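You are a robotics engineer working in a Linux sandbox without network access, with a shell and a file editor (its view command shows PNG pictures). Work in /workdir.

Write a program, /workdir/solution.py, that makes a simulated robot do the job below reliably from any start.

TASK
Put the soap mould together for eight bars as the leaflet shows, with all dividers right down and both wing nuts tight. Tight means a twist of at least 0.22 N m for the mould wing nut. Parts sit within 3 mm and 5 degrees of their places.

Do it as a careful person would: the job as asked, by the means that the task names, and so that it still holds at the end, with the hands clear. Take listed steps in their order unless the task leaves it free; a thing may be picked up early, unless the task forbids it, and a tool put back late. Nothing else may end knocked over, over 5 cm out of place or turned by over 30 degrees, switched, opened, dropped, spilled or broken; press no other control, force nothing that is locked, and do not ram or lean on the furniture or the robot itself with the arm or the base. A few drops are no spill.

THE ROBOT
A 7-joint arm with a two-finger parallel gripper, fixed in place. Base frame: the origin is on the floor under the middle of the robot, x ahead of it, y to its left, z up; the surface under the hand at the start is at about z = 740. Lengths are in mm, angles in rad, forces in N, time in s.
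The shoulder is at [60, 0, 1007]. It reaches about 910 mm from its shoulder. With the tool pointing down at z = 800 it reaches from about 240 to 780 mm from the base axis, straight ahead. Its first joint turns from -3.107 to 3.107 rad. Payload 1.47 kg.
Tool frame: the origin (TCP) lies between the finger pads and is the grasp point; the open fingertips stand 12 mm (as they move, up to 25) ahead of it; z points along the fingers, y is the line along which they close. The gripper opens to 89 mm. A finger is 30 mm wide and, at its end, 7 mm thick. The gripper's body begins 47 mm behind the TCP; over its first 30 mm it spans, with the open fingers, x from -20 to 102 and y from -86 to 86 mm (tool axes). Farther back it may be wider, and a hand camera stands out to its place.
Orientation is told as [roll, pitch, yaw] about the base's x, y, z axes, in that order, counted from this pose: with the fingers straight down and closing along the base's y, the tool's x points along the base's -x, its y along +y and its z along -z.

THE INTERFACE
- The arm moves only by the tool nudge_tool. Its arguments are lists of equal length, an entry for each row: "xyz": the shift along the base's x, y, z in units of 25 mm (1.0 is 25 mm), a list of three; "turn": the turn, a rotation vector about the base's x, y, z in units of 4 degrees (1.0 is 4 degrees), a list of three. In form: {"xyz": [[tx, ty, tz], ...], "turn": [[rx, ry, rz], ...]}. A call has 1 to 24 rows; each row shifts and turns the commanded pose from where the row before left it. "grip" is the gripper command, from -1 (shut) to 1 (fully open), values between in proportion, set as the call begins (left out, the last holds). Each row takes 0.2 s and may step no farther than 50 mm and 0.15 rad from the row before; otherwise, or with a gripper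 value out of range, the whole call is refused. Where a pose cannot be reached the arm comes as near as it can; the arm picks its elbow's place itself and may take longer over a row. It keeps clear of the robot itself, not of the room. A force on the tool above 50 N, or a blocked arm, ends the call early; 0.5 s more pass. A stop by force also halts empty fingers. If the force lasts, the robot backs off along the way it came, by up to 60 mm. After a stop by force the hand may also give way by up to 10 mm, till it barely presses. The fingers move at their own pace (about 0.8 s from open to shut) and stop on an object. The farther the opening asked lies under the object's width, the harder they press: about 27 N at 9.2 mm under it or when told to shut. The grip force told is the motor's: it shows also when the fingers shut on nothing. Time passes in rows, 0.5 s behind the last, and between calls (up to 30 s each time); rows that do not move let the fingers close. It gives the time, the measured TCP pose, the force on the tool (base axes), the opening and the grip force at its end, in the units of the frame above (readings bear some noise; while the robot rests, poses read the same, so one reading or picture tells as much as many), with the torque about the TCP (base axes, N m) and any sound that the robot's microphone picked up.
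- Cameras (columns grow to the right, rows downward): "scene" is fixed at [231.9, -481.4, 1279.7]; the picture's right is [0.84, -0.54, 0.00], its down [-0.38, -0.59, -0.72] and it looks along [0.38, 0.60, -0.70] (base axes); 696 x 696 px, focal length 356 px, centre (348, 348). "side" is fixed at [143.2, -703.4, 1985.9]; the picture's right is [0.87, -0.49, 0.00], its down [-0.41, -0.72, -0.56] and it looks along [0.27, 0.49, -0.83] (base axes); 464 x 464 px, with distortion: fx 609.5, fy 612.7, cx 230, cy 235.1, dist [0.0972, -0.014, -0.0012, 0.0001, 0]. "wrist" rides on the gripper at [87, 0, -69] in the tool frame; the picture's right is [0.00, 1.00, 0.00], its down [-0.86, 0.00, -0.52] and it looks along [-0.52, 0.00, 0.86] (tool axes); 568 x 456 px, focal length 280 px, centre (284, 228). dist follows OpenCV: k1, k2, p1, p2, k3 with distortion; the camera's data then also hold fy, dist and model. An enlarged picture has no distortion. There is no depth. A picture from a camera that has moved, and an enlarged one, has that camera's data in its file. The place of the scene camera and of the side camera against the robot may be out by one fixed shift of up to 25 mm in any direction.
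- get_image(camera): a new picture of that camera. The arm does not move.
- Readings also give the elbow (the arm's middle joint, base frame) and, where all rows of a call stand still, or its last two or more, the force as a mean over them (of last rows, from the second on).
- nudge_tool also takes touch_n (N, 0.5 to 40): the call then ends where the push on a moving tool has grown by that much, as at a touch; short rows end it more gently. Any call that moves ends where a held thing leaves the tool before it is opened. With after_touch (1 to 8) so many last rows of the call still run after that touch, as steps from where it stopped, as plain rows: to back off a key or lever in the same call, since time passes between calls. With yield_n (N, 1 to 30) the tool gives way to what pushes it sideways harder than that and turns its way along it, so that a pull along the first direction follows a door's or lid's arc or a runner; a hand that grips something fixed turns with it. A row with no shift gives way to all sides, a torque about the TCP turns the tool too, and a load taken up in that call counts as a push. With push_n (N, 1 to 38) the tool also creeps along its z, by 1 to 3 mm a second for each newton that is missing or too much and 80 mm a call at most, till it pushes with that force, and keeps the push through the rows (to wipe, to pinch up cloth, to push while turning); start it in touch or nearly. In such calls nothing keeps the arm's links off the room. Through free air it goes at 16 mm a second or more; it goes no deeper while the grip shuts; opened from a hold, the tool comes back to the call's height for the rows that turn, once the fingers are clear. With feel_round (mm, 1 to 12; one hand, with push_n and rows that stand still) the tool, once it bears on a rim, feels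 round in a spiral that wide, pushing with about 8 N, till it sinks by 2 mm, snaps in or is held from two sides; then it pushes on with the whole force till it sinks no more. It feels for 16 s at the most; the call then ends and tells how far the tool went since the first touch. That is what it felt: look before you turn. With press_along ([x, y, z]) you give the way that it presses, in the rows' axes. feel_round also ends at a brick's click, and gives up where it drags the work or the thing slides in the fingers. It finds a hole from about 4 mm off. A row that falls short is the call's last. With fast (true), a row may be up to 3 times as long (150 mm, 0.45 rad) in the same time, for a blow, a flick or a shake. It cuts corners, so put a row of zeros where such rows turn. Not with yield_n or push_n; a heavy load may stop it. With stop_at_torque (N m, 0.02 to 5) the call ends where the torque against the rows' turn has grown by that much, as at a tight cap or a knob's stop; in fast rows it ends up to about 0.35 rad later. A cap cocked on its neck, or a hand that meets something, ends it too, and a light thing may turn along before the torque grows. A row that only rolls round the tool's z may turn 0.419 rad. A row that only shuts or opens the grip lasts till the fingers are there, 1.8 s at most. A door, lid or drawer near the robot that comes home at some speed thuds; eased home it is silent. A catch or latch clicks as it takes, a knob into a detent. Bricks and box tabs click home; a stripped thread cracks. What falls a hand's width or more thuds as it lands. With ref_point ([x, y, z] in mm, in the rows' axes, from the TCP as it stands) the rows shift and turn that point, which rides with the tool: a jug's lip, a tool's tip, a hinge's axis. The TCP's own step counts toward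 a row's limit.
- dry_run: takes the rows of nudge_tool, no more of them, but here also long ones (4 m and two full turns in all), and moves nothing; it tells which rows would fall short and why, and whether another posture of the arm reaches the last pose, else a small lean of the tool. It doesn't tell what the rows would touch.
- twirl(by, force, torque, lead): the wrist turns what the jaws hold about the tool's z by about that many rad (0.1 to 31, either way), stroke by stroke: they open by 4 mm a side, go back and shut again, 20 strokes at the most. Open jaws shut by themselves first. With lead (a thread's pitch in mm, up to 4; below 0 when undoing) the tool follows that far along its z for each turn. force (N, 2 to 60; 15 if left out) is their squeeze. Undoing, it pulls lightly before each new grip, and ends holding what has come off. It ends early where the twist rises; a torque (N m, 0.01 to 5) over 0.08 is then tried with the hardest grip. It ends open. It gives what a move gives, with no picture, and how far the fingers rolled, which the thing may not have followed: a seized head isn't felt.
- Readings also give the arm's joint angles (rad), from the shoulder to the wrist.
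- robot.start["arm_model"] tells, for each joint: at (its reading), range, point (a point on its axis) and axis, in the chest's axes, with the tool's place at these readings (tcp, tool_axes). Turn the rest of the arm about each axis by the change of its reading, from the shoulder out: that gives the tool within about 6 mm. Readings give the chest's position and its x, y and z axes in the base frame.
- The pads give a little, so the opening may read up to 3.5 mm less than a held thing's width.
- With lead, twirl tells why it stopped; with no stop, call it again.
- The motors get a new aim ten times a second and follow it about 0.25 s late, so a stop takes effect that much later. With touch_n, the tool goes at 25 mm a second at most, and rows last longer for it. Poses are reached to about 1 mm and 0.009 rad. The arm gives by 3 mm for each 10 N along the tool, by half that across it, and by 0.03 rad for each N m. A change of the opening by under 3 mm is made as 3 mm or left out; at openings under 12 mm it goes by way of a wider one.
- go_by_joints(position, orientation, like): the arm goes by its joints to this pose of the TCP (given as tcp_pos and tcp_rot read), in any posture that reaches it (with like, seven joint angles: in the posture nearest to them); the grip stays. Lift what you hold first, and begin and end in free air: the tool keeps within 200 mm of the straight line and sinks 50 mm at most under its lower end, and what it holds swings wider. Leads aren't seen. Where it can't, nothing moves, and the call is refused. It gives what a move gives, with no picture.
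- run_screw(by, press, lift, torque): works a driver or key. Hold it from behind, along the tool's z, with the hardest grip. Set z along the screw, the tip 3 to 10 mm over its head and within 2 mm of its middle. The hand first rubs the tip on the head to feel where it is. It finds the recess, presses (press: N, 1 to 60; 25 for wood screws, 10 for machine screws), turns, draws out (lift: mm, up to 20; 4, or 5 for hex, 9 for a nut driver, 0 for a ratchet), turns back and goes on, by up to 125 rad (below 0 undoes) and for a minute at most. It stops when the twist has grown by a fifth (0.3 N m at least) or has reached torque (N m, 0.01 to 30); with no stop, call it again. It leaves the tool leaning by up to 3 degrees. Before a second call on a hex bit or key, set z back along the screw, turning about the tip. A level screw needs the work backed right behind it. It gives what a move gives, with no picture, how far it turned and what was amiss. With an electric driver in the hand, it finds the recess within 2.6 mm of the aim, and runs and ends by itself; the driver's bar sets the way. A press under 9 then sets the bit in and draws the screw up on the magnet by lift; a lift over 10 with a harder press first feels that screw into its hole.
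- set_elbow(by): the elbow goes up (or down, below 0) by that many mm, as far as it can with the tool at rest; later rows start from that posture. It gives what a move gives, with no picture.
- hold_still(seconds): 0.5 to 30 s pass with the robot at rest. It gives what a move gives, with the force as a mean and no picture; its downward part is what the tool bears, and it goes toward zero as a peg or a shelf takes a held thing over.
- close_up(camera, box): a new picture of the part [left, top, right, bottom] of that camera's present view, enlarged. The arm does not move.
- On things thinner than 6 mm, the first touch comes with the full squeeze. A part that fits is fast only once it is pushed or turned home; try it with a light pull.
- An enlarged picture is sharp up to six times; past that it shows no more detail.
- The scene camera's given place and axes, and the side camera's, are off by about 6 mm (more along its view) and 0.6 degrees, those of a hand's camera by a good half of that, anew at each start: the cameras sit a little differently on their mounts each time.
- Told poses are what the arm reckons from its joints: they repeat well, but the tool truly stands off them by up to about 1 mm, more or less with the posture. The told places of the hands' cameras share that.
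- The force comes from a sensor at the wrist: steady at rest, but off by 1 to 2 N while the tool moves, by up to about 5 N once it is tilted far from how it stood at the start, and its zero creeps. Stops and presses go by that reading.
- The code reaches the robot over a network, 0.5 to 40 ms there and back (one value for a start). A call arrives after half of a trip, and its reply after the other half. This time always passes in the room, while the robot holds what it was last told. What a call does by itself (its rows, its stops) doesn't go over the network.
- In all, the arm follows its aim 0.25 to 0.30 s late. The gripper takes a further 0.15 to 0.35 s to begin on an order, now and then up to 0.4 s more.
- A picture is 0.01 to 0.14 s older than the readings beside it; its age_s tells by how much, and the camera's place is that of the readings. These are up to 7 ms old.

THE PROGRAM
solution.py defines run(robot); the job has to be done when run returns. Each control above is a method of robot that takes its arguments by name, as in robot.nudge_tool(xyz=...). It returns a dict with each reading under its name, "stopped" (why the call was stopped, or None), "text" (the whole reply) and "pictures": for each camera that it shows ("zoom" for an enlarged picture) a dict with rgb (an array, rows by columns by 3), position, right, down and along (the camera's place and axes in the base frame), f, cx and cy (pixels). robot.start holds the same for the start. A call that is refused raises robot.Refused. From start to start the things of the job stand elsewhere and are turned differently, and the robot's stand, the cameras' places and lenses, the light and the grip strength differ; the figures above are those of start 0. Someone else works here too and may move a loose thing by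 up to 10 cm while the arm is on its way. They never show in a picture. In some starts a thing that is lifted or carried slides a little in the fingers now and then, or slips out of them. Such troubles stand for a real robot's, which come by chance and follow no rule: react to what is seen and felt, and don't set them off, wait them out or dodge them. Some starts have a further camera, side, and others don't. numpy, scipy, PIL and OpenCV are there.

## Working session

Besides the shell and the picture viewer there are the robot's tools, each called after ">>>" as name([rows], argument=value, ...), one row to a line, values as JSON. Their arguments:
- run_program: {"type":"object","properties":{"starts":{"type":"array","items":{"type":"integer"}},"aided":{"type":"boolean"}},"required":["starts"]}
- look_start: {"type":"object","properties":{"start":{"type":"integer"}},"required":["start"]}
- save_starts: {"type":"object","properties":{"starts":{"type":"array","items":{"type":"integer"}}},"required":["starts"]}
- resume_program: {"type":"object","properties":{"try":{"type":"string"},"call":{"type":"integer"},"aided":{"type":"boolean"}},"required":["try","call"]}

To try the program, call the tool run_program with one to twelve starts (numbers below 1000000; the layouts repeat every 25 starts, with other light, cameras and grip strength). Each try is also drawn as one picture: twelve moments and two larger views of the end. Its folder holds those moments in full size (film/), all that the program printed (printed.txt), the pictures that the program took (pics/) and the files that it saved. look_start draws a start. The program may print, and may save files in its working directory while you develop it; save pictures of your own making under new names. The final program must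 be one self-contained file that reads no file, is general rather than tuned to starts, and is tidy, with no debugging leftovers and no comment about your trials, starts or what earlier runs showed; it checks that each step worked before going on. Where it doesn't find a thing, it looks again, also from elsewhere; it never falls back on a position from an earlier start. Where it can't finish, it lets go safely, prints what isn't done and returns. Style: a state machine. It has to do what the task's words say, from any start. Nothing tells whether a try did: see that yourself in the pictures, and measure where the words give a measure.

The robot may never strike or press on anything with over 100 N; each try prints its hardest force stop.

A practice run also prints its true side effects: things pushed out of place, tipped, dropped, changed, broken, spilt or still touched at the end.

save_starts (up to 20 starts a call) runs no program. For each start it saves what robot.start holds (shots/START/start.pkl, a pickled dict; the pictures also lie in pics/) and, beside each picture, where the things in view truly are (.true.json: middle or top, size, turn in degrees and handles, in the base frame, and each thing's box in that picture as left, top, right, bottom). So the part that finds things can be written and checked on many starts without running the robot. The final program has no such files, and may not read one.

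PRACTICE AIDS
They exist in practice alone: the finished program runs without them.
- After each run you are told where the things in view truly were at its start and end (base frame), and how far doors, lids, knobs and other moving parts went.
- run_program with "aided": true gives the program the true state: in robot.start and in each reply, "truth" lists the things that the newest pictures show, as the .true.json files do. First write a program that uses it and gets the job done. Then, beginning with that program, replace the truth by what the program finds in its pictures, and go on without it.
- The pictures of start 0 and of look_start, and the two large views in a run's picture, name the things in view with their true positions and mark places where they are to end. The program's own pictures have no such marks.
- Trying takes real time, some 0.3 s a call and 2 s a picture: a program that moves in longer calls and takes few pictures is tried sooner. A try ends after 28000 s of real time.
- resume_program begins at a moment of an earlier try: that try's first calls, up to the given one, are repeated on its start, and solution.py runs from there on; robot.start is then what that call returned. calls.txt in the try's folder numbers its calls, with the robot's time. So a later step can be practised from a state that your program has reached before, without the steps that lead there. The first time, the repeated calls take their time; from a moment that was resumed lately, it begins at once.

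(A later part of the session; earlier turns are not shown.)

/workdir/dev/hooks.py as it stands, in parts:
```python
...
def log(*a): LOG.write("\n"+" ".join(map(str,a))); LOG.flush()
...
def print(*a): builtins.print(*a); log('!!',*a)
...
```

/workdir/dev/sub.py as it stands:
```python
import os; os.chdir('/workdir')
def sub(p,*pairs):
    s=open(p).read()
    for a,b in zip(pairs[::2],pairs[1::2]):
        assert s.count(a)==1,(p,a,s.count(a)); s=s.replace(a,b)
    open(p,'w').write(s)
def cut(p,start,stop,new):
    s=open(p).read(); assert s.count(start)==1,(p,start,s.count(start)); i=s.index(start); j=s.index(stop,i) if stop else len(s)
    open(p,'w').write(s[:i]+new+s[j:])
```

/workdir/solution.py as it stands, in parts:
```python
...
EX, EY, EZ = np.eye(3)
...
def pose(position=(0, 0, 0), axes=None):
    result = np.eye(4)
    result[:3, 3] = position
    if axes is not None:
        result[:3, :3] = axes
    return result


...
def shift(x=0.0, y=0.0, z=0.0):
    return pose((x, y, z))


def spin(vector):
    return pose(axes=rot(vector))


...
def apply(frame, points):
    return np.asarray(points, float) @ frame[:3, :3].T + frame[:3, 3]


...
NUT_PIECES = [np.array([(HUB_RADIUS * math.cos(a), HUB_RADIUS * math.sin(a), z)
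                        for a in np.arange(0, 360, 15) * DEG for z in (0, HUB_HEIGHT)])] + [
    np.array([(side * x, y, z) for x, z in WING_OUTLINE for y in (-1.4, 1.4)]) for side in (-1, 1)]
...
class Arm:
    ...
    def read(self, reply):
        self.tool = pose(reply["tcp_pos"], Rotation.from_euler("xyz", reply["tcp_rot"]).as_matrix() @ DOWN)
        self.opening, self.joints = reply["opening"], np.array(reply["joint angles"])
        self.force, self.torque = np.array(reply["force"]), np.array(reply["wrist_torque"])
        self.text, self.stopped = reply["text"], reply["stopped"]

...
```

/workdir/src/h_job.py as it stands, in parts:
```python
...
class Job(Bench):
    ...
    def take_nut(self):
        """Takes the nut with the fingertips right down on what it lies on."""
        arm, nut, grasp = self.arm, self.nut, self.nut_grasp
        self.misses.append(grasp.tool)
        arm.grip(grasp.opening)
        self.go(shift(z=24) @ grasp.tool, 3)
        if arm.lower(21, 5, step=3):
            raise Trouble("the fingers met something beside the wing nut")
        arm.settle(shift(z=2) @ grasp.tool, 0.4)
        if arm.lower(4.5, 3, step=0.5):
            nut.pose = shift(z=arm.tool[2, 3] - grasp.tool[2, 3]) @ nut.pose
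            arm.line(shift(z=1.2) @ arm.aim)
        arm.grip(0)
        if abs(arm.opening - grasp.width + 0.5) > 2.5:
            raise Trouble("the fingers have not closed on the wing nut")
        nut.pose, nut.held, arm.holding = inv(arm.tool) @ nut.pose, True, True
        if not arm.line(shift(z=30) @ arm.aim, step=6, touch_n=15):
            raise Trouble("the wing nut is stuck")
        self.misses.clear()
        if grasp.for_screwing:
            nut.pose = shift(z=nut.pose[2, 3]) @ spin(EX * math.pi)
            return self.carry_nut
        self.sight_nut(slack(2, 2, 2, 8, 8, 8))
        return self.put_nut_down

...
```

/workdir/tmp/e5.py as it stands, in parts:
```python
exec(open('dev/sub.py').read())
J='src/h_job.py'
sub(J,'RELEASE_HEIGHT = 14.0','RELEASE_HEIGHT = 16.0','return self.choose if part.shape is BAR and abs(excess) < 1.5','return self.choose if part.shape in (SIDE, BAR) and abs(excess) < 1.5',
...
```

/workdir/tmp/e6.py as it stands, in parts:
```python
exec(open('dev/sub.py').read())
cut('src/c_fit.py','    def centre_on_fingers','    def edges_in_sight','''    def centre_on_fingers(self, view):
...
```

```bash
cd /workdir && W=170 ./lg runs/041_start83 | grep -nE "^(==|!!| nut)" | sed -n '8,60p'; W=170 ./lg runs/042_start110 | grep -B14 -A3 "^!! Setback"
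```

```text
40:== start_nut #825
49:== screw #833
105:== tighten #888
133:== choose #915
134:== study_nut #915
138: nut search [4] 0.96 [807.07 -214.58 748.21 | 93.01 21.04 18.10] 
143: nut fit [4, 5] 0.90 [806.37 -215.44 748.14 | 92.35 19.02 20.00] 
144:== take_nut #924
154:!! Setback: the fingers have not closed on the wing nut
155:== recover #933
160:== search #937
173:== choose #951
174:== study_nut #951
178: nut search [10] 0.96 [810.08 -219.14 748.19 | 92.73 19.54 -6.83] 
182: nut fit [10, 11] 0.97 [810.38 -219.23 748.37 | 93.87 19.36 -7.16] 
183:== take_nut #959
194:!! Setback: the fingers have not closed on the wing nut
195:== recover #969
200:== search #973
214:== choose #988
215:== study_nut #988
220: nut search [16] 0.96 [811.79 -224.55 748.00 | 91.38 18.78 -34.92] 
224: nut fit [16, 17] 0.95 [812.32 -224.84 748.17 | 92.61 20.14 -35.19] 
225:== take_nut #997
235:!! Setback: the fingers have not closed on the wing nut
236:== recover #1006
241:== search #1010
255:== choose #1025
256:== study_nut #1025
260: nut search [22] 0.95 [810.44 -230.24 747.83 | 90.30 18.73 -62.80] 
261:== slide #1029
262:!! Setback: a wing nut has no room round it for the fingers
271:== choose #1037
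272:== study_nut #1037
276: nut search [23] 0.00 [678.44 -230.04 747.83 | 90.30 18.73 -62.80] 
277:!! Setback: a wing nut is not where it was
278:== search #1041
290:== choose #1054
291:== study_nut #1054
295: nut search [28] 0.93 [804.13 -230.10 751.66 | 122.18 -0.48 -62.92] 
300: nut fit [28, 29] 0.93 [804.53 -230.31 751.65 | 122.03 -0.86 -63.78] 
301:== take_nut #1063
312: nut fit [30] 0.90 [-8.23 -0.12 21.60 | -77.07 0.29 -89.62] held
313:== put_nut_down #1074
316: nut fit [31] 0.93 [-8.59 -0.02 22.00 | -77.25 0.04 -89.99] held
321:== choose #1081
322:== study_nut #1081
326: nut search [32] 0.96 [445.18 -272.86 747.79 | 89.86 18.29 -49.02] 
330: nut fit [32, 33] 0.94 [444.94 -272.94 747.80 | 90.23 20.24 -48.33] 
331:== take_nut #1089
343: nut fit [34] 0.94 [-23.84 0.03 19.88 | -90.72 -18.37 -89.59] held
344:== put_nut_down #1101
349: nut fit [35] 0.93 [-25.60 0.32 21.49 | -91.10 -16.45 -88.87] held
 #844 n2 p 459.5 -362.8 805.3 F 0.3 0.1 0.5 M 0.02 0.03 -0.01 o50.7 e -0.1 -0.6 0.3
 nut fit [12, 13] 0.92 [459.27 -362.25 740.32 | 1.45 -1.83 152.47] 
== take_nut #845
 #846 n1 grip=-0.42 p 459.4 -362.6 804.6 F 0.3 0.0 0.6 M 0.03 0.02 -0.01 o25.5 e -0.2 -0.4 -0.4
 #847 n2 p 459.3 -362.5 789.4 F 0.5 0.5 0.8 M -0.04 0.05 -0.02 o25.5 e -0.2 -0.3 0.4
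 #848 n1 p 459.1 -362.5 789.4 F 0.0 0.6 0.7 M -0.06 -0.02 -0.02 o25.5 e -0.4 -0.3 0.4
 #849 n7 touch=5 p 459.4 -362.5 767.8 F 0.2 0.3 0.4 M -0.01 0.02 -0.01 o25.5 e -0.1 -0.3 -0.2
 #850 n1 p 459.3 -362.4 766.6 F 0.3 0.6 0.5 M -0.05 0.02 -0.01 o25.5 e -0.2 -0.2 -0.4
 #851 n9 touch=3 p 459.5 -362.5 765.3 F 0.3 0.5 1.0 M -0.02 0.05 -0.01 o25.5 TOUCH6: e 0.0 -0.3 0.0
 #852 n1 p 459.5 -362.6 766.5 F 0.2 0.5 0.3 M -0.06 0.02 -0.01 o25.5 e 0.0 -0.4 0.0
 #853 n1 grip=-1.0 p 459.4 -362.6 766.5 F 0.2 0.3 0.4 M -0.03 0.03 -0.01 o15.7 e -0.1 -0.4 0.0
 #854 n5 touch=15 p 459.2 -362.6 796.6 F 0.3 0.2 0.2 M -0.01 0.03 -0.02 o15.7 e -0.3 -0.4 0.1
== carry_nut #854
 #855 n24 p 514.5 -288.7 880.2 F 0.1 -0.1 0.2 M 0.03 -0.02 -0.01 o0.0 stopped in row 8: the held thing left the tool; the commanded pose is now the measured one
!! Setback: the part has left the fingers
== recover #855
 #856 h secon=0.5 p 514.5 -288.5 880.0 F 0.2 0.0 0.4 M 0.03 0.02 -0.01 o0.0 
 #857 n1 p 514.5 -288.5 879.9 F 0.1 0.4 0.6 M -0.02 0.00 -0.01 o0.0 e 0.0 0.2 -0.1
```

```bash
cd /workdir && python3 - <<'E'
exec(open('dev/sub.py').read())
sub('src/h_job.py','''            nut.pose = shift(z=nut.pose[2, 3]) @ spin(EX * math.pi)
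''','''            nut.pose = shift(z=apply(nut.pose, NUT_PIECES[0])[:, 2].max()) @ spin(EX * math.pi)
''')
E
./mk dev/x0.py && wc -l solution.py
```

```text
2716 solution.py
```

>>> run_program(starts=[126,128,129,130,132,133,135,136])

```text
start 126: the program ran to its end; ended at 1083 s after 668 calls; force stops 0; side effects: none; picture: runs/043_start126/film.png
truly, at the start (base frame, mm): soap mould base middle [590.0, -1.0, 786.0], turned 30.0 degrees; long mould side middle [729.0, 339.0, 768.0], turned -100.0 degrees; long mould side middle [381.0, 279.0, 772.0], turned -152.0 degrees; short mould end middle [535.0, -187.0, 771.0], turned -180.0 degrees; short mould end middle [535.0, -363.0, 771.0], turned 0.0 degrees; long divider middle [535.0, 332.0, 771.0], turned -90.0 degrees; cross divider middle [535.0, -231.0, 771.0], turned 0.0 degrees; cross divider middle [535.0, -275.0, 771.0], turned 0.0 degrees; cross divider middle [535.0, -319.0, 771.0], turned 0.0 degrees; teal clamp bar middle [636.0, 307.0, 750.0], turned -93.0 degrees; teal clamp bar middle [708.0, -234.0, 750.0], turned -165.0 degrees; mould wing nut middle [530.0, -491.0, 748.0], turned 10.0 degrees; mould wing nut middle [477.0, -424.0, 749.0], turned 20.0 degrees
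truly, at the end (base frame, mm): soap mould base middle [590.0, 0.0, 786.0], turned 30.0 degrees; long mould side middle [624.0, -59.0, 783.0], turned 30.0 degrees; long mould side middle [557.0, 58.0, 783.0], turned -150.0 degrees; short mould end middle [685.0, 53.0, 786.0], turned 120.0 degrees; short mould end middle [496.0, -54.0, 786.0], turned -60.0 degrees; long divider middle [591.0, 0.0, 786.0], turned -151.0 degrees; cross divider middle [636.0, 25.0, 786.0], turned -60.0 degrees; cross divider middle [546.0, -26.0, 786.0], turned 120.0 degrees; cross divider middle [591.0, 0.0, 786.0], turned -60.0 degrees; teal clamp bar middle [696.0, 60.0, 813.0], turned 119.0 degrees; teal clamp bar middle [485.0, -61.0, 813.0], turned 119.0 degrees; mould wing nut middle [696.0, 60.0, 832.0], turned -119.0 degrees; mould wing nut middle [484.0, -61.0, 832.0], turned 47.0 degrees; soap mould leaflet middle [946.0, 61.0, 873.0], turned -89.0 degrees
The mould is together.

start 128: the program ran to its end; ended at 1484 s after 867 calls; force stops 0; side effects: none; picture: runs/043_start128/film.png
truly, at the start (base frame, mm): soap mould base middle [518.0, 84.0, 786.0], turned 178.0 degrees; long mould side middle [437.0, 350.0, 768.0], turned -97.0 degrees; long mould side middle [635.0, 432.0, 774.0], turned 90.0 degrees; short mould end middle [585.0, -87.0, 771.0], turned -180.0 degrees; short mould end middle [585.0, -263.0, 771.0], turned 0.0 degrees; long divider middle [585.0, 432.0, 771.0], turned -90.0 degrees; cross divider middle [585.0, -131.0, 771.0], turned 0.0 degrees; cross divider middle [585.0, -175.0, 771.0], turned 0.0 degrees; cross divider middle [585.0, -219.0, 771.0], turned 0.0 degrees; teal clamp bar middle [783.0, 211.0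, 750.0], turned -17.0 degrees; teal clamp bar middle [758.0, -153.0, 750.0], turned 70.0 degrees; mould wing nut middle [597.0, -394.0, 748.0], turned -18.0 degrees; mould wing nut middle [597.0, -295.0, 747.0], turned -167.0 degrees
truly, at the end (base frame, mm): soap mould base middle [518.0, 83.0, 786.0], turned 179.0 degrees; long mould side middle [520.0, 150.0, 783.0], turned 179.0 degrees; long mould side middle [517.0, 16.0, 783.0], turned 179.0 degrees; short mould end middle [410.0, 86.0, 786.0], turned 89.0 degrees; short mould end middle [626.0, 81.0, 786.0], turned 89.0 degrees; long divider middle [518.0, 83.0, 786.0], turned -1.0 degrees; cross divider middle [518.0, 83.0, 786.0], turned 89.0 degrees; cross divider middle [570.0, 82.0, 786.0], turned -91.0 degrees; cross divider middle [466.0, 85.0, 786.0], turned 89.0 degrees; teal clamp bar middle [396.0, 86.0, 813.0], turned 89.0 degrees; teal clamp bar middle [640.0, 80.0, 813.0], turned 89.0 degrees; mould wing nut middle [640.0, 81.0, 832.0], turned -124.0 degrees; mould wing nut middle [396.0, 86.0, 832.0], turned -98.0 degrees
Setback: the part has left the fingers
Setback: the short end has to be gripped anew
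Setback: the part has left the fingers
Setback: the cross divider has to be gripped anew
Setback: the part has left the fingers
Setback: a wing nut has no room round it for the fingers
The mould is together.

start 129: the program ran to its end; ended at 1443 s after 866 calls; force stops 0; side effects: none; picture: runs/043_start129/film.png
truly, at the start (base frame, mm): soap mould base middle [566.0, 24.0, 786.0], turned -175.0 degrees; long mould side middle [298.0, 240.0, 768.0], turned 73.0 degrees; long mould side middle [585.0, 282.0, 774.0], turned 90.0 degrees; short mould end middle [535.0, -237.0, 771.0], turned -180.0 degrees; short mould end middle [535.0, -413.0, 771.0], turned 0.0 degrees; long divider middle [535.0, 282.0, 771.0], turned -90.0 degrees; cross divider middle [535.0, -281.0, 771.0], turned 0.0 degrees; cross divider middle [535.0, -325.0, 771.0], turned 0.0 degrees; cross divider middle [535.0, -369.0, 771.0], turned 0.0 degrees; teal clamp bar middle [723.0, 340.0, 750.0], turned -34.0 degrees; teal clamp bar middle [735.0, -334.0, 750.0], turned 106.0 degrees; mould wing nut middle [439.0, -454.0, 748.0], turned -69.0 degrees; mould wing nut middle [514.0, -486.0, 748.0], turned -3.0 degrees
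truly, at the end (base frame, mm): soap mould base middle [566.0, 24.0, 786.0], turned -175.0 degrees; long mould side middle [572.0, -43.0, 783.0], turned 5.0 degrees; long mould side middle [561.0, 90.0, 783.0], turned -175.0 degrees; short mould end middle [674.0, 32.0, 786.0], turned 95.0 degrees; short mould end middle [458.0, 14.0, 786.0], turned -85.0 degrees; long divider middle [566.0, 24.0, 786.0], turned -175.0 degrees; cross divider middle [617.0, 28.0, 786.0], turned -85.0 degrees; cross divider middle [566.0, 24.0, 786.0], turned -85.0 degrees; cross divider middle [514.0, 19.0, 786.0], turned 95.0 degrees; teal clamp bar middle [687.0, 34.0, 813.0], turned -85.0 degrees; teal clamp bar middle [444.0, 14.0, 813.0], turned -85.0 degrees; mould wing nut middle [444.0, 13.0, 832.0], turned -102.0 degrees; mould wing nut middle [687.0, 34.0, 832.0], turned -127.0 degrees; soap mould leaflet middle [882.0, -14.0, 873.0], turned -91.0 degrees
Setback: the part has left the fingers
Setback: the part has left the fingers
Setback: the clamp bar has to be gripped anew
Setback: the part has left the fingers
The mould is together.

start 130: the program ran to its end; ended at 1244 s after 761 calls; force stops 0; side effects: none; picture: runs/043_start130/film.png
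truly, at the start (base frame, mm): soap mould base middle [602.0, 12.0, 786.0], turned -5.0 degrees; long mould side middle [435.0, 448.0, 768.0], turned -120.0 degrees; long mould side middle [379.0, 68.0, 768.0], turned -105.0 degrees; short mould end middle [535.0, -187.0, 771.0], turned -180.0 degrees; short mould end middle [535.0, -363.0, 771.0], turned 0.0 degrees; long divider middle [535.0, 332.0, 771.0], turned -90.0 degrees; cross divider middle [535.0, -231.0, 771.0], turned 0.0 degrees; cross divider middle [535.0, -275.0, 771.0], turned 0.0 degrees; cross divider middle [535.0, -319.0, 771.0], turned 0.0 degrees; teal clamp bar middle [767.0, 225.0, 750.0], turned 74.0 degrees; teal clamp bar middle [845.0, -190.0, 750.0], turned 20.0 degrees; mould wing nut middle [344.0, -333.0, 748.0], turned 177.0 degrees; mould wing nut middle [397.0, -301.0, 748.0], turned 9.0 degrees
truly, at the end (base frame, mm): soap mould base middle [602.0, 12.0, 786.0], turned -5.0 degrees; long mould side middle [609.0, 79.0, 783.0], turned 175.0 degrees; long mould side middle [596.0, -55.0, 783.0], turned -5.0 degrees; short mould end middle [495.0, 22.0, 786.0], turned -95.0 degrees; short mould end middle [710.0, 1.0, 786.0], turned 85.0 degrees; long divider middle [603.0, 12.0, 786.0], turned 175.0 degrees; cross divider middle [654.0, 7.0, 786.0], turned -95.0 degrees; cross divider middle [603.0, 12.0, 786.0], turned -95.0 degrees; cross divider middle [551.0, 17.0, 786.0], turned 85.0 degrees; teal clamp bar middle [724.0, 1.0, 813.0], turned 86.0 degrees; teal clamp bar middle [481.0, 23.0, 813.0], turned 85.0 degrees; mould wing nut middle [724.0, 0.0, 832.0], turned -132.0 degrees; mould wing nut middle [481.0, 23.0, 832.0], turned -116.0 degrees; soap mould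 leaflet middle [939.0, 108.0, 873.0], turned -84.0 degrees
Setback: the short end has to be gripped anew
Setback: the mould does not look as it did
The mould is together.

start 132: the program ran to its end; ended at 1171 s after 732 calls; force stops 0; side effects: none; picture: runs/043_start132/film.png
truly, at the start (base frame, mm): soap mould base middle [395.0, 27.0, 786.0], turned -24.0 degrees; long mould side middle [409.0, 212.0, 768.0], turned -1.0 degrees; long mould side middle [409.0, 416.0, 768.0], turned -119.0 degrees; short mould end middle [535.0, -137.0, 771.0], turned -180.0 degrees; short mould end middle [535.0, -313.0, 771.0], turned 0.0 degrees; long divider middle [535.0, 382.0, 771.0], turned -90.0 degrees; cross divider middle [535.0, -181.0, 771.0], turned 0.0 degrees; cross divider middle [535.0, -225.0, 771.0], turned 0.0 degrees; cross divider middle [535.0, -269.0, 771.0], turned 0.0 degrees; teal clamp bar middle [759.0, 388.0, 750.0], turned 16.0 degrees; teal clamp bar middle [722.0, -317.0, 750.0], turned -124.0 degrees; mould wing nut middle [487.0, -409.0, 748.0], turned -21.0 degrees; mould wing nut middle [589.0, -387.0, 748.0], turned 143.0 degrees
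truly, at the end (base frame, mm): soap mould base middle [394.0, 27.0, 786.0], turned -24.0 degrees; long mould side middle [368.0, -35.0, 783.0], turned -24.0 degrees; long mould side middle [422.0, 88.0, 783.0], turned 156.0 degrees; short mould end middle [296.0, 71.0, 786.0], turned -114.0 degrees; short mould end middle [493.0, -16.0, 786.0], turned 66.0 degrees; long divider middle [395.0, 27.0, 786.0], turned 156.0 degrees; cross divider middle [347.0, 48.0, 786.0], turned 66.0 degrees; cross divider middle [442.0, 6.0, 786.0], turned -114.0 degrees; cross divider middle [395.0, 27.0, 786.0], turned 66.0 degrees; teal clamp bar middle [282.0, 75.0, 813.0], turned -113.0 degrees; teal clamp bar middle [506.0, -22.0, 813.0], turned -114.0 degrees; mould wing nut middle [282.0, 76.0, 832.0], turned -96.0 degrees; mould wing nut middle [506.0, -22.0, 832.0], turned -123.0 degrees
The mould is together.

start 133: the program ran to its end; ended at 1154 s after 692 calls; force stops 0; side effects: none; picture: runs/043_start133/film.png
truly, at the start (base frame, mm): soap mould base middle [484.0, 200.0, 786.0], turned -167.0 degrees; long mould side middle [402.0, 368.0, 768.0], turned -175.0 degrees; long mould side middle [585.0, 532.0, 774.0], turned 90.0 degrees; short mould end middle [535.0, 13.0, 771.0], turned -180.0 degrees; short mould end middle [535.0, -163.0, 771.0], turned 0.0 degrees; long divider middle [535.0, 532.0, 771.0], turned -90.0 degrees; cross divider middle [535.0, -31.0, 771.0], turned 0.0 degrees; cross divider middle [535.0, -75.0, 771.0], turned 0.0 degrees; cross divider middle [535.0, -119.0, 771.0], turned 0.0 degrees; teal clamp bar middle [740.0, 408.0, 750.0], turned 56.0 degrees; teal clamp bar middle [664.0, -96.0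, 750.0], turned 73.0 degrees; mould wing nut middle [319.0, -240.0, 748.0], turned -46.0 degrees; mould wing nut middle [731.0, -261.0, 748.0], turned -88.0 degrees
truly, at the end (base frame, mm): soap mould base middle [485.0, 200.0, 786.0], turned -167.0 degrees; long mould side middle [470.0, 266.0, 783.0], turned -167.0 degrees; long mould side middle [500.0, 135.0, 783.0], turned 13.0 degrees; short mould end middle [379.0, 176.0, 786.0], turned -77.0 degrees; short mould end middle [590.0, 225.0, 786.0], turned 103.0 degrees; long divider middle [485.0, 200.0, 786.0], turned 13.0 degrees; cross divider middle [535.0, 213.0, 786.0], turned -77.0 degrees; cross divider middle [435.0, 188.0, 786.0], turned 103.0 degrees; cross divider middle [484.0, 200.0, 786.0], turned 103.0 degrees; teal clamp bar middle [603.0, 228.0, 813.0], turned 104.0 degrees; teal clamp bar middle [366.0, 172.0, 813.0], turned 103.0 degrees; mould wing nut middle [603.0, 228.0, 832.0], turned -97.0 degrees; mould wing nut middle [366.0, 172.0, 832.0], turned 77.0 degrees
The mould is together.

start 135: the program ran to its end; ended at 1171 s after 710 calls; force stops 0; side effects: none; picture: runs/043_start135/film.png
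truly, at the start (base frame, mm): soap mould base middle [457.0, 117.0, 786.0], turned -168.0 degrees; long mould side middle [392.0, 412.0, 768.0], turned -55.0 degrees; long mould side middle [585.0, 432.0, 774.0], turned 90.0 degrees; short mould end middle [535.0, -87.0, 771.0], turned -180.0 degrees; short mould end middle [535.0, -263.0, 771.0], turned 0.0 degrees; long divider middle [535.0, 432.0, 771.0], turned -90.0 degrees; cross divider middle [535.0, -131.0, 771.0], turned 0.0 degrees; cross divider middle [535.0, -175.0, 771.0], turned 0.0 degrees; cross divider middle [535.0, -219.0, 771.0], turned 0.0 degrees; teal clamp bar middle [756.0, 399.0, 750.0], turned -139.0 degrees; teal clamp bar middle [711.0, -161.0, 750.0], turned 2.0 degrees; mould wing nut middle [503.0, -363.0, 748.0], turned 96.0 degrees; mould wing nut middle [684.0, -255.0, 748.0], turned 130.0 degrees
truly, at the end (base frame, mm): soap mould base middle [457.0, 117.0, 786.0], turned -169.0 degrees; long mould side middle [444.0, 183.0, 783.0], turned -169.0 degrees; long mould side middle [470.0, 51.0, 783.0], turned 11.0 degrees; short mould end middle [351.0, 95.0, 786.0], turned -79.0 degrees; short mould end middle [563.0, 138.0, 786.0], turned 101.0 degrees; long divider middle [457.0, 117.0, 786.0], turned -169.0 degrees; cross divider middle [406.0, 106.0, 786.0], turned 101.0 degrees; cross divider middle [508.0, 127.0, 786.0], turned 101.0 degrees; cross divider middle [457.0, 116.0, 786.0], turned 101.0 degrees; teal clamp bar middle [338.0, 93.0, 813.0], turned -78.0 degrees; teal clamp bar middle [576.0, 141.0, 813.0], turned 101.0 degrees; mould wing nut middle [337.0, 93.0, 832.0], turned -97.0 degrees; mould wing nut middle [576.0, 141.0, 832.0], turned -98.0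 degrees
The mould is together.

start 136: the program ran to its end; ended at 1250 s after 733 calls; force stops 0; side effects: none; picture: runs/043_start136/film.png
truly, at the start (base frame, mm): soap mould base middle [655.0, -9.0, 786.0], turned 8.0 degrees; long mould side middle [406.0, 246.0, 768.0], turned -101.0 degrees; long mould side middle [585.0, 332.0, 774.0], turned 90.0 degrees; short mould end middle [535.0, -187.0, 771.0], turned -180.0 degrees; short mould end middle [535.0, -363.0, 771.0], turned 0.0 degrees; long divider middle [535.0, 332.0, 771.0], turned -90.0 degrees; cross divider middle [535.0, -231.0, 771.0], turned 0.0 degrees; cross divider middle [535.0, -275.0, 771.0], turned 0.0 degrees; cross divider middle [535.0, -319.0, 771.0], turned 0.0 degrees; teal clamp bar middle [712.0, 244.0, 750.0], turned -21.0 degrees; teal clamp bar middle [718.0, -301.0, 750.0], turned -137.0 degrees; mould wing nut middle [464.0, -431.0, 748.0], turned -34.0 degrees; mould wing nut middle [541.0, -472.0, 749.0], turned -21.0 degrees
truly, at the end (base frame, mm): soap mould base middle [620.0, -13.0, 786.0], turned 8.0 degrees; long mould side middle [611.0, 53.0, 783.0], turned -172.0 degrees; long mould side middle [630.0, -80.0, 783.0], turned 8.0 degrees; short mould end middle [727.0, 3.0, 786.0], turned 98.0 degrees; short mould end middle [513.0, -28.0, 786.0], turned -82.0 degrees; long divider middle [621.0, -13.0, 786.0], turned -172.0 degrees; cross divider middle [672.0, -5.0, 786.0], turned 98.0 degrees; cross divider middle [570.0, -21.0, 786.0], turned -82.0 degrees; cross divider middle [620.0, -13.0, 786.0], turned -82.0 degrees; teal clamp bar middle [741.0, 4.0, 813.0], turned -82.0 degrees; teal clamp bar middle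 [499.0, -30.0, 813.0], turned 98.0 degrees; mould wing nut middle [499.0, -31.0, 832.0], turned -127.0 degrees; mould wing nut middle [741.0, 4.0, 832.0], turned 81.0 degrees; soap mould leaflet middle [933.0, 17.0, 873.0], turned -91.0 degrees
Setback: the fingers have not closed on the clamp bar
Setback: the wing nut does not take the thread
The mould is together.
```

```bash
cd /workdir && cat > /tmp/nd.py <<'E'
import re,glob,sys
for f in sorted(glob.glob('/workdir/runs/%s_*/log.txt'%sys.argv[1])):
    L=open(f).read().split('\n'); i=0
    while i<len(L):
        if L[i].startswith('== carry_nut'):
            j=i+1
            while j<len(L) and not L[j].startswith('=='): j+=1
            blk=L[i:j]; zs=[]; fit=''
            for k,l in enumerate(blk):
                if 'nut fit' in l: fit=l.strip()[8:]
                if ' touch=3' in l:
                    z0=float(blk[k-1].split(' p ')[1].split()[2])-float(blk[k-1].split(' e ')[1].split()[2]); z=float(l.split(' p ')[1].split()[2])
                    zs.append('%.1f'%(z0-(8 if not zs else 2)-z))
            if zs: print(f.split('/')[3],' '.join(zs),fit,L[j][3:14] if j<len(L) else '')
            i=j
        else: i+=1
E
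python3 /tmp/nd.py 043; W=170 ./lg runs/043_start136 | grep -B26 -A14 "^!! Setback: the wing"; W=170 ./lg runs/043_start136 | grep -B12 "^!! Setback: the fingers"
```

```text
043_start126 0.4 3.3 [70] 0.86 [0.13 -0.01 25.89 | 179.95 1.78 -0.16] held start_nut #
043_start126 3.8 [74] 0.87 [-0.53 -0.12 25.99 | -179.99 0.59 -0.95] held start_nut #
043_start128 3.6 [101] 0.89 [0.27 0.05 25.96 | -179.98 0.90 0.62] held start_nut #
043_start128 0.1 3.1 [106] 0.87 [-0.22 0.01 25.83 | 179.95 1.25 -6.27] held start_nut #
043_start129 4.8 [97] 0.87 [-0.78 -0.03 25.91 | 179.93 1.61 -6.70] held start_nut #
043_start129 3.5 [105] 0.88 [-0.04 0.11 25.86 | 179.99 1.86 0.73] held start_nut #
043_start130 1.6 4.5 [79] 0.84 [-1.03 -0.00 26.32 | 179.90 -1.34 -0.02] held start_nut #
043_start130 4.2 [87] 0.89 [-0.44 0.09 25.89 | 179.84 0.16 -0.13] held start_nut #
043_start132 4.3 [69] 0.90 [0.08 -0.00 25.95 | 179.97 3.75 -0.06] held start_nut #
043_start132 3.7 [77] 0.92 [0.32 -0.03 26.04 | 179.97 0.82 0.05] held start_nut #
043_start133 3.6 [69] 0.88 [-0.84 -0.01 25.88 | -179.97 2.58 -0.22] held start_nut #
043_start133 3.4 [77] 0.86 [0.13 0.12 25.76 | 179.95 2.95 0.43] held start_nut #
043_start135 3.3 [69] 0.84 [-0.31 0.12 25.88 | 179.97 1.87 0.88] held start_nut #
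043_start135 1.9 0.7 0.7 1.6 1.9 4.3 [77] 0.87 [0.63 -0.03 25.66 | -179.99 2.06 -0.96] held start_nut #
043_start136 3.3 [78] 0.87 [0.40 -0.02 26.00 | -179.97 1.87 0.18] held start_nut #
043_start136 3.5 [82] 0.89 [0.39 0.11 26.11 | 179.92 1.59 0.98] held start_nut #
 #620 n5 touch=15 p 540.4 -472.7 797.1 F 0.5 0.0 0.2 M 0.00 0.08 -0.02 o15.6 e 0.0 -0.1 0.1
== carry_nut #620
 #621 n24 p 650.9 -105.7 878.4 F 0.0 -0.1 0.0 M 0.02 0.02 0.01 o15.6 
 #622 n9 p 741.8 1.6 878.0 F 0.3 -0.5 0.0 M 0.09 0.07 -0.01 o15.6 e -0.1 -0.5 -0.8
 #623 n1 p 742.3 1.6 867.4 F 0.3 -0.1 0.5 M 0.00 0.05 -0.01 o15.6 e 0.4 -0.5 0.6
 fit v[81] B 32/32 e1 d[-0.32 -0.08 0.36 -0.01 -0.04 -0.06]
 fit v[81] B 33/33 e1 d[-0.06 0.08 -0.03 0.01 0.01 0.]; LS 87/95 e6 d[-0.47 -0.13 0.05 0.01 0 0.03]; LS 76/78 e12 d[-0.28 0.09 -0.02 0 0 -0.]; SE 0/0 e0 d[0. 0 0. 0 0. 0.
 nut fit [82] 0.89 [0.39 0.11 26.11 | 179.92 1.59 0.98] held
 #626 n1 p 741.6 0.6 866.6 F 0.0 -0.3 0.2 M 0.05 0.02 -0.01 o15.6 e -0.1 -0.5 -0.5
 #627 n19 touch=3 p 741.7 1.2 855.6 F 1.3 0.1 -0.1 M 0.03 0.04 -0.01 o15.6 TOUCH16: e 0.0 0.1 0.0
== start_nut #627
 #628 n20 push_=4 p 741.7 2.4 855.0 F 0.0 0.3 3.8 M 0.06 0.11 0.03 o15.6 e -0.3 -0.6 -0.6
 #629 h secon=0.5 p 741.7 2.4 855.0 F -0.2 0.3 3.9 M 0.07 0.10 0.03 o15.6 
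 #630 n5 touch=4 p 741.7 2.4 855.0 F 1.6 0.1 -1.0 M 0.03 0.05 -0.04 o15.6 e 0.0 0.0 -3.0
 #631 n20 p 741.7 1.4 855.7 F -2.1 -2.5 -1.1 M -0.01 0.06 -0.04 o15.6 e 0.2 -0.3 -2.3
 #632 n10 touch=3 p 741.7 1.4 855.7 F -1.4 -1.4 -0.8 M -0.02 0.03 0.03 o15.6 TOUCH5: e 0.2 -0.3 0.0
 #633 n20 push_=4 p 741.6 2.6 855.0 F -2.7 -1.4 3.5 M 0.02 0.17 0.03 o15.6 e -0.1 0.2 -0.7
 #634 h secon=0.5 p 741.6 2.6 855.0 F -2.6 -1.3 3.6 M 0.01 0.18 0.02 o15.6 
 #635 n5 touch=4 p 741.6 2.6 855.0 F 0.3 -0.8 0.6 M 0.03 0.06 0.03 o15.6 e 0.0 0.0 -3.0
 #636 n20 p 742.0 1.4 855.6 F -0.4 -0.2 2.8 M 0.03 0.04 -0.02 o15.6 e 0.2 -0.2 -2.4
 #637 n10 touch=3 p 741.9 1.4 855.6 F 0.9 -0.1 1.2 M 0.03 0.04 0.02 o15.6 TOUCH5: e 0.1 -0.2 0.0
 #638 n20 push_=4 p 741.7 2.4 854.9 F -0.7 -1.0 3.8 M -0.01 0.08 0.03 o15.6 e -0.0 -0.2 -0.7
 #639 h secon=0.5 p 741.7 2.4 854.9 F -1.0 -1.1 3.8 M 0.02 0.06 0.02 o15.6 
 #640 n5 touch=4 p 741.7 2.4 854.9 F 1.2 -0.6 -1.4 M 0.03 -0.01 -0.04 o15.6 e 0.0 0.0 -3.0
 #641 n20 p 741.8 1.2 855.8 F -0.5 -2.6 -2.5 M -0.10 0.13 -0.05 o15.6 e 0.2 -0.6 -2.1
 #642 n10 touch=3 p 741.8 1.2 855.9 F -0.5 -1.5 -0.6 M -0.03 0.12 0.01 o15.6 TOUCH4: e 0.2 -0.6 0.0
!! Setback: the wing nut does not take the thread
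== recover #642
 #643 h secon=0.5 p 741.8 1.2 855.9 F -1.1 -2.2 -0.2 M -0.03 0.10 0.02 o15.6 
 #644 n15 touch=8 p 741.4 3.0 855.4 F -0.5 -0.5 -4.0 M 0.04 0.09 -0.01 o15.6 TOUCH4: e -0.2 1.2 -0.0
 #645 n1 p 741.4 2.9 855.4 F 0.0 0.3 -3.3 M 0.06 0.09 0.00 o15.6 e -0.2 1.1 0.0
 #646 n1 grip=-0.01 p 742.1 1.8 856.4 F 0.4 -0.1 0.4 M 0.03 0.08 0.00 o43.7 e 0.5 -0.0 1.0
 #647 n6 p 742.1 2.5 911.7 F 0.2 -0.1 0.2 M 0.04 0.05 -0.01 o43.7 e 0.2 0.5 1.3
== rejoin_nut #647
 #648 n24 p 620.4 3.1 901.2 F 0.2 -0.1 -0.2 M 0.02 0.06 -0.01 o43.7 
 #649 n16 p 741.3 4.5 894.7 F 0.4 -0.1 0.4 M 0.03 0.08 -0.03 o43.7 e 0.1 0.7 2.3
 #650 n1 p 741.8 4.4 890.7 F 0.3 -0.1 0.0 M 0.04 0.06 -0.01 o43.7 e 0.6 0.6 1.4
 #651 n1 p 741.5 3.3 889.5 F 0.4 -0.3 0.3 M 0.05 0.07 -0.01 o43.7 e 0.3 -0.5 0.2
 fit v[83] B 31/31 e1 d[-0.11 1.17 -0.17 0.07 0.03 0.3]
 fit v[83] B 31/31 e1 d[-0.2 0.12 -0.13 -0.02 0 0.03]; LS 85/86 e14 d[-0.43 -0.08 0.02 0.01 0 -0.1]; LS 83/91 e8 d[-0.32 -0.13 0 -0.02 0 0.03]; SE 0/0 e0 d[0. 0 0. 0 0. 0
== screw #652
 fit v[57] B 28/51 e0 d[0.15 0.2 -0.06 -0.15 -0.12 0.]
 fit v[57] B 27/52 e0 d[-0.03 -0.2 0.08 0.01 -0.01 0.03]; LS 85/87 e28 d[0.09 -0.03 0.06 0.01 0 -0.03]; LS 179/188 e32 d[0.02 0.18 0.04 -0.02 0 -0.1]; SE 86/86 e5 d[0.36 
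== choose #390
== approach #390 CB c0.0 seat
 #391 n1 grip=-0.14 p 615.7 24.5 890.8 F -0.1 0.0 0.3 M -0.01 0.00 -0.01 o37.9 e -0.3 0.1 -0.2
 #392 n19 p 711.7 243.3 853.8 F 0.5 -0.3 0.0 M 0.04 0.08 -0.01 o37.9 e -0.6 0.1 -1.4
 #393 n2 p 712.4 242.8 828.4 F 0.2 0.0 0.3 M -0.01 0.03 0.00 o37.9 e 0.1 -0.4 -0.2
 best v[58] CB 144/144 e20 [712.30 243.06 759.64 | 0.13 -0.30 159.18] d[-0.09 -0.05 0.03 0.01 -0.25 -0.1]
== take #394
 #395 n2 p 712.2 242.9 809.3 F 0.2 0.0 0.4 M 0.00 0.03 -0.01 o37.9 e -0.4 -0.2 -0.3
 #396 n9 touch=5 p 712.6 243.1 773.0 F 0.1 0.3 0.5 M -0.05 0.02 0.01 o37.9 e 0.2 0.0 -0.6
 #397 n1 grip=-1.0 p 712.3 243.1 772.8 F 0.0 0.2 0.5 M -0.03 0.02 0.00 o0.0 e -0.1 0.0 -0.8
!! Setback: the fingers have not closed on the clamp bar
```

```bash
cd /workdir && W=200 ./lg runs/043_start130 | grep -B16 -A3 "^!! Setback" | cut -c1-200; sed -n 1,128p src/b_shapes.py
```

```text
 #160 n10 touch=5 p 511.5 -363.1 793.4 F -0.2 -0.6 0.2 M 0.09 -0.03 -0.01 o26.0 e -0.5 -0.1 0.7
 #161 n1 grip=-1.0 p 511.6 -363.1 793.5 F 0.2 -0.5 0.4 M 0.09 0.01 -0.01 o12.0 e -0.4 -0.1 0.8
 #162 n5 touch=15 p 512.3 -363.3 818.4 F 0.3 -0.3 -0.3 M 0.10 0.04 0.01 o12.0 e 0.3 -0.3 0.7
== carry #162
 #163 n24 p 659.9 -19.7 924.9 F 0.2 -0.9 0.0 M 0.11 0.01 -0.01 o12.0 
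 #164 n2 p 706.9 -21.6 925.3 F 0.2 -0.4 0.0 M 0.05 0.01 -0.01 o12.0 e 0.2 -0.1 1.0
 #165 n2 p 706.5 -21.5 890.5 F 0.3 -0.5 -0.1 M 0.06 0.04 -0.01 o12.0 e -0.2 -0.0 0.2
 fit v[23] B 61/61 e55 d[-0.13 -0.11 0.25 -0.05 0.02 0.12]
 fit v[23] B 61/61 e55 d[-0.11 -0.07 0.03 -0.02 0.01 -0.03]; LS 129/130 e21 d[0.04 0.1 0.03 -0.02 0 0.01]; LS 106/106 e18 d[-0.13 -0.03 -0.03 0 0 0.05]; SE 0/0 e0 d[0. 0 0. 0 0. 0.]
== touch_off #166
 #167 n6 touch=3 p 697.6 -20.7 873.2 F 0.0 -0.7 0.0 M 0.07 0.00 -0.01 o12.0 e -0.3 -0.2 0.6
 #168 n4 touch=3 p 698.0 -20.4 868.3 F 0.3 -0.4 0.8 M 0.03 0.03 0.00 o12.0 TOUCH4: e 0.1 0.1 0.0
 #169 n14 touch=6 p 698.2 -20.3 868.3 F 0.3 -0.5 0.8 M 0.03 0.05 -0.01 o12.0 TOUCH6: e 0.3 0.2 0.0
 #170 n2 p 698.3 -20.2 868.2 F -0.7 -0.1 3.4 M -0.08 0.11 -0.05 o12.0 e 0.4 0.3 1.9
 #171 n5 p 698.1 -21.0 896.0 F 0.2 -0.5 -0.1 M 0.06 0.02 -0.01 o12.0 e 0.2 -0.5 -0.3
== reset_grip #171
!! Setback: the short end has to be gripped anew
 #172 n14 p 380.2 57.6 982.8 F 0.5 -0.7 0.0 M 0.10 0.06 -0.01 o12.0 e -0.1 -0.2 -0.5
 #173 n8 p 380.0 57.5 837.9 F 0.3 -0.9 -0.2 M 0.14 0.04 -0.01 o12.0 e -0.3 -0.3 -0.6
 #174 n22 touch=8 p 381.5 57.1 801.1 F 0.4 -0.5 0.7 M 0.04 0.04 -0.01 o12.0 TOUCH18: e 1.2 -0.7 0.0
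--
 #494 n2 p 360.6 -449.9 789.0 F 0.1 0.0 -0.3 M 0.00 0.01 0.01 o25.6 e -0.2 -0.6 -0.0
 #495 s by=100 p 360.7 -449.6 789.0 F 0.1 -0.1 -0.2 M 0.02 0.02 0.01 o25.6 
 #496 n1 p 360.7 -449.6 789.0 F 0.0 -0.2 -0.4 M 0.03 -0.01 0.01 o25.6 e -0.1 -0.3 -0.0
 #497 n7 touch=5 p 361.0 -449.5 768.2 F 0.2 0.0 0.0 M 0.02 0.03 0.01 o25.6 e 0.2 -0.2 0.2
 #498 n1 p 360.9 -449.4 767.4 F 0.1 -0.2 0.0 M 0.04 0.02 0.01 o25.6 e 0.1 -0.1 0.4
 #499 n9 touch=3 p 361.0 -449.4 765.0 F 0.4 0.0 0.6 M 0.01 0.06 0.01 o25.6 TOUCH9: e 0.2 -0.1 0.0
 #500 n1 p 360.8 -449.3 766.3 F 0.0 -0.2 0.0 M 0.03 -0.01 0.01 o25.6 e -0.0 -0.0 0.1
 #501 n1 grip=-1.0 p 360.8 -449.3 766.3 F 0.1 -0.1 0.0 M 0.02 0.01 0.01 o15.6 e -0.0 -0.0 0.1
 #502 n5 touch=15 p 360.4 -449.6 796.7 F 0.1 0.1 -0.5 M 0.00 0.01 0.00 o15.6 e -0.4 -0.3 0.5
== carry_nut #502
 #503 n24 p 434.2 -140.8 879.1 F 0.3 -0.1 -0.5 M 0.02 0.04 0.01 o15.6 
 #504 n13 p 480.3 23.3 879.3 F 0.0 -0.2 -0.4 M 0.03 -0.01 0.01 o15.6 e 0.0 0.9 0.0
 #505 n1 p 480.0 22.2 867.9 F 0.1 -0.2 -0.2 M 0.03 0.02 0.01 o15.6 e -0.3 -0.2 0.7
 fit v[73] B 79/113 e22 d[-0.71 0.07 0.98 0 -0.07 0.07]
 fit v[73] B 113/117 e60 d[-0.17 -0.52 0 -0.01 0.04 -0.07]; LS 20/22 e0 d[0 0.9 -0.11 0 0 -0.06]; LS 92/99 e9 d[-0.51 -0.31 0.05 0.01 0 -0.07]; SE 20/31 e0 d[0. 0.26 0.01 0 0 0.04]; SE 19/19 e0 d[0. 0
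== find_mould #506
!! Setback: the mould does not look as it did
 #507 n20 p 478.2 -55.3 1023.6 F 1.7 -0.9 -1.1 M 0.12 0.13 0.04 o15.6 e 0.5 0.2 -0.4
 #508 n1 p 477.9 -55.2 1023.7 F 1.9 -0.8 -1.0 M 0.12 0.16 0.03 o15.6 e 0.2 0.3 -0.3
 #510 n5 p 618.9 -73.0 1023.9 F 1.6 -0.8 -1.1 M 0.12 0.12 0.04 o15.6 e 0.9 -0.3 -0.1
# ---------------------------------------------------------------- shapes of the parts

class Shape:
    """A board with box-shaped cut-outs: its solid boxes and points along its outer edges."""

    def __init__(self, name, colour, size, cuts=(), extras=(), top=0.0):
        self.name, self.colour, self.size = name, colour, np.array(size, float)
        length, width, height = size
        self.bounds = box(-length / 2, length / 2, -width / 2, width / 2, top - height, top)
        self.solids = [self.bounds]
        for cut in cuts:
            self.solids = [rest for solid in self.solids for rest in self._without(solid, cut)]
        self._sample_edges()
        self.middle = self.bounds.mean(axis=0)
        self.solids = np.array(self.solids + list(extras))
        self.hull = np.array([self.bounds] + list(extras))

    @staticmethod
    def _without(solid, cut):
        if np.any(cut[0] >= solid[1]) or np.any(cut[1] <= solid[0]):
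            return [solid]
        pieces, core = [], solid.copy()
        for axis, end in itertools.product((2, 1, 0), (0, 1)):
            if core[0, axis] < cut[end, axis] < core[1, axis]:
                piece = core.copy()
                piece[1 - end, axis] = core[end, axis] = cut[end, axis]
                pieces.append(piece)
        return pieces

    def _filled(self, point):
        return any(np.all(point > solid[0]) and np.all(point < solid[1]) for solid in self.solids)

    def _sample_edges(self):
        """Edge points with their direction, the normals of both faces and the length they stand for."""
        marks = [np.unique([solid[:, axis] for solid in self.solids]) for axis in range(3)]
        samples = []
        for along, first, second in ((0, 1, 2), (1, 2, 0), (2, 0, 1)):
            way, one, two = np.eye(3)[[along, first, second]]
            for p, q in itertools.product(marks[first], marks[second]):
                for start, stop in zip(marks[along], marks[along][1:]):
                    middle = way * (start + stop) / 2 + one * p + two * q
                    filled = [(a, b) for a in (-1, 1) for b in (-1, 1)
                              if self._filled(middle + 0.01 * (a * one + b * two))]
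                    if len(filled) != 1 or stop - start < 3:
                        continue
                    span = stop - start - 2.4
                    count = max(3, int(span / 3))
                    for offset in (np.arange(count) + 0.5) / count - 0.5:
                        samples.append((middle + way * span * offset, way,
                                        -filled[0][0] * one, -filled[0][1] * two))
        self.points, self.ways, self.face_a, self.face_b = map(np.array, zip(*samples))

    def add_hole(self, radius):
        """Adds the rim of a round hole in the middle of the top face."""
        angles = np.linspace(0, 2 * math.pi, 20, endpoint=False)
        out = np.c_[np.cos(angles), np.sin(angles), 0 * angles]
        self.points = np.r_[self.points, radius * out]
        self.ways = np.r_[self.ways, np.cross(EZ, out)]
        self.face_a = np.r_[self.face_a, np.tile(EZ, (len(out), 1))]
        self.face_b = np.r_[self.face_b, -out]
        return self


TABLE_Z = 740.0
BASE_HEIGHT = 21.0
GROOVE_Y, GROOVE_DEPTH = 67.0, 6.0
WALL_HEIGHT = 50.0
END_X = 107.8
CROSS_X = (-52.0, 0.0, 52.0)
STUD_X, STUD_HEIGHT = 122.0, 72.0
BAR_THICKNESS = 12.0

BASE = Shape("base", "dull wood", (292, 184, BASE_HEIGHT),
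             [box(-134.6, 134.6, y - 7.6, y + 7.6, -GROOVE_DEPTH, 1) for y in (-GROOVE_Y, GROOVE_Y)],
             [box(x - 3, x + 3, -3, 3, 0, STUD_HEIGHT) for x in (-STUD_X, STUD_X)])
SIDE = Shape("long side", "wood", (268, 14, 56),
             [box(x - 6.6, x + 6.6, 2, 8, -57, 1) for x in (-END_X, END_X)]
             + [box(x - 2.6, x + 2.6, 2, 8, -57, 1) for x in CROSS_X])
END = Shape("short end", "wood", (129, 12, 50), [box(-2.6, 2.6, 2, 7, -51, 1)])
LONG_DIVIDER = Shape("long divider", "white", (210, 4, 50),
                     [box(x - 2.6, x + 2.6, -3, 3, -25.5, 1) for x in CROSS_X])
CROSS_DIVIDER = Shape("cross divider", "white", (129, 4, 50), [box(-2.6, 2.6, -3, 3, -51, -24.5)])
BAR = Shape("clamp bar", "teal", (172, 24, 20),
            [box(-75, 75, -13, 13, -21, -BAR_THICKNESS)]).add_hole(3.9)
HUB_RADIUS, HUB_HEIGHT, WING_SPAN, TIP_HEIGHT = 7.8, 9.5, 34.0, 13.2
NUT = Shape("wing nut", "brass", (WING_SPAN, 2 * HUB_RADIUS, 18.6), top=18.6)
WING_OUTLINE = ((6, 2.4), (12.1, 4.1), (17, 11), (17, 15.4), (14, 18.6), (10.2, 17.6), (5.8, 9.6))
NUT_PIECES = [np.array([(HUB_RADIUS * math.cos(a), HUB_RADIUS * math.sin(a), z)
                        for a in np.arange(0, 360, 15) * DEG for z in (0, HUB_HEIGHT)])] + [
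    np.array([(side * x, y, z) for x, z in WING_OUTLINE for y in (-1.4, 1.4)]) for side in (-1, 1)]
LEAFLET = Shape("leaflet", "printed white", (430, 10, 10), extras=[box(-215, 215, 0, 305, -30, 0)])
LEAFLET_SLOPE = 62 * DEG
RACK_FLOOR, PEG_HEIGHT = 6.0, 16.0
LONG_RACK = Shape("rack", "red", (180, 140, RACK_FLOOR), extras=[
    box(x - 9, x + 9, -72, 72, 0, PEG_HEIGHT) for x in (-77.5, 77.5)])
SHORT_RACK = Shape("rack", "red", (100, 212, RACK_FLOOR), extras=[
    box(x - 9, x + 9, -109, 109, 0, PEG_HEIGHT) for x in (-38.5, 38.5)])
WIDE_SLOTS = {LONG_RACK: (77.0, 50.0, 15.0), SHORT_RACK: (38.0, 88.0, 12.8)}  # x, y and width
DIVIDERS = (LONG_DIVIDER, CROSS_DIVIDER)


def turned_over(shape, axis, angle=math.pi):
    """A turn of the shape about an axis through its middle."""
    return shift(*shape.middle) @ spin(axis * angle) @ shift(*-shape.middle)


def symmetries(shape):
    """The turns that leave a board looking the same."""
    return np.eye(4), turned_over(shape, EY if shape in (SIDE, END) else EZ)


@dataclass(eq=False)
class Body:
    """A thing and its pose: in the room, on the body that carries it, or in the tool frame while it is held."""
    shape: Shape
    pose: np.ndarray
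    held: bool = False
    carrier: "Body" = None

    @property
    def frame(self):
        return self.carrier.frame @ self.pose if self.carrier else self.pose

    @property
    def middle(self):
        return apply(self.frame, self.shape.middle)
```

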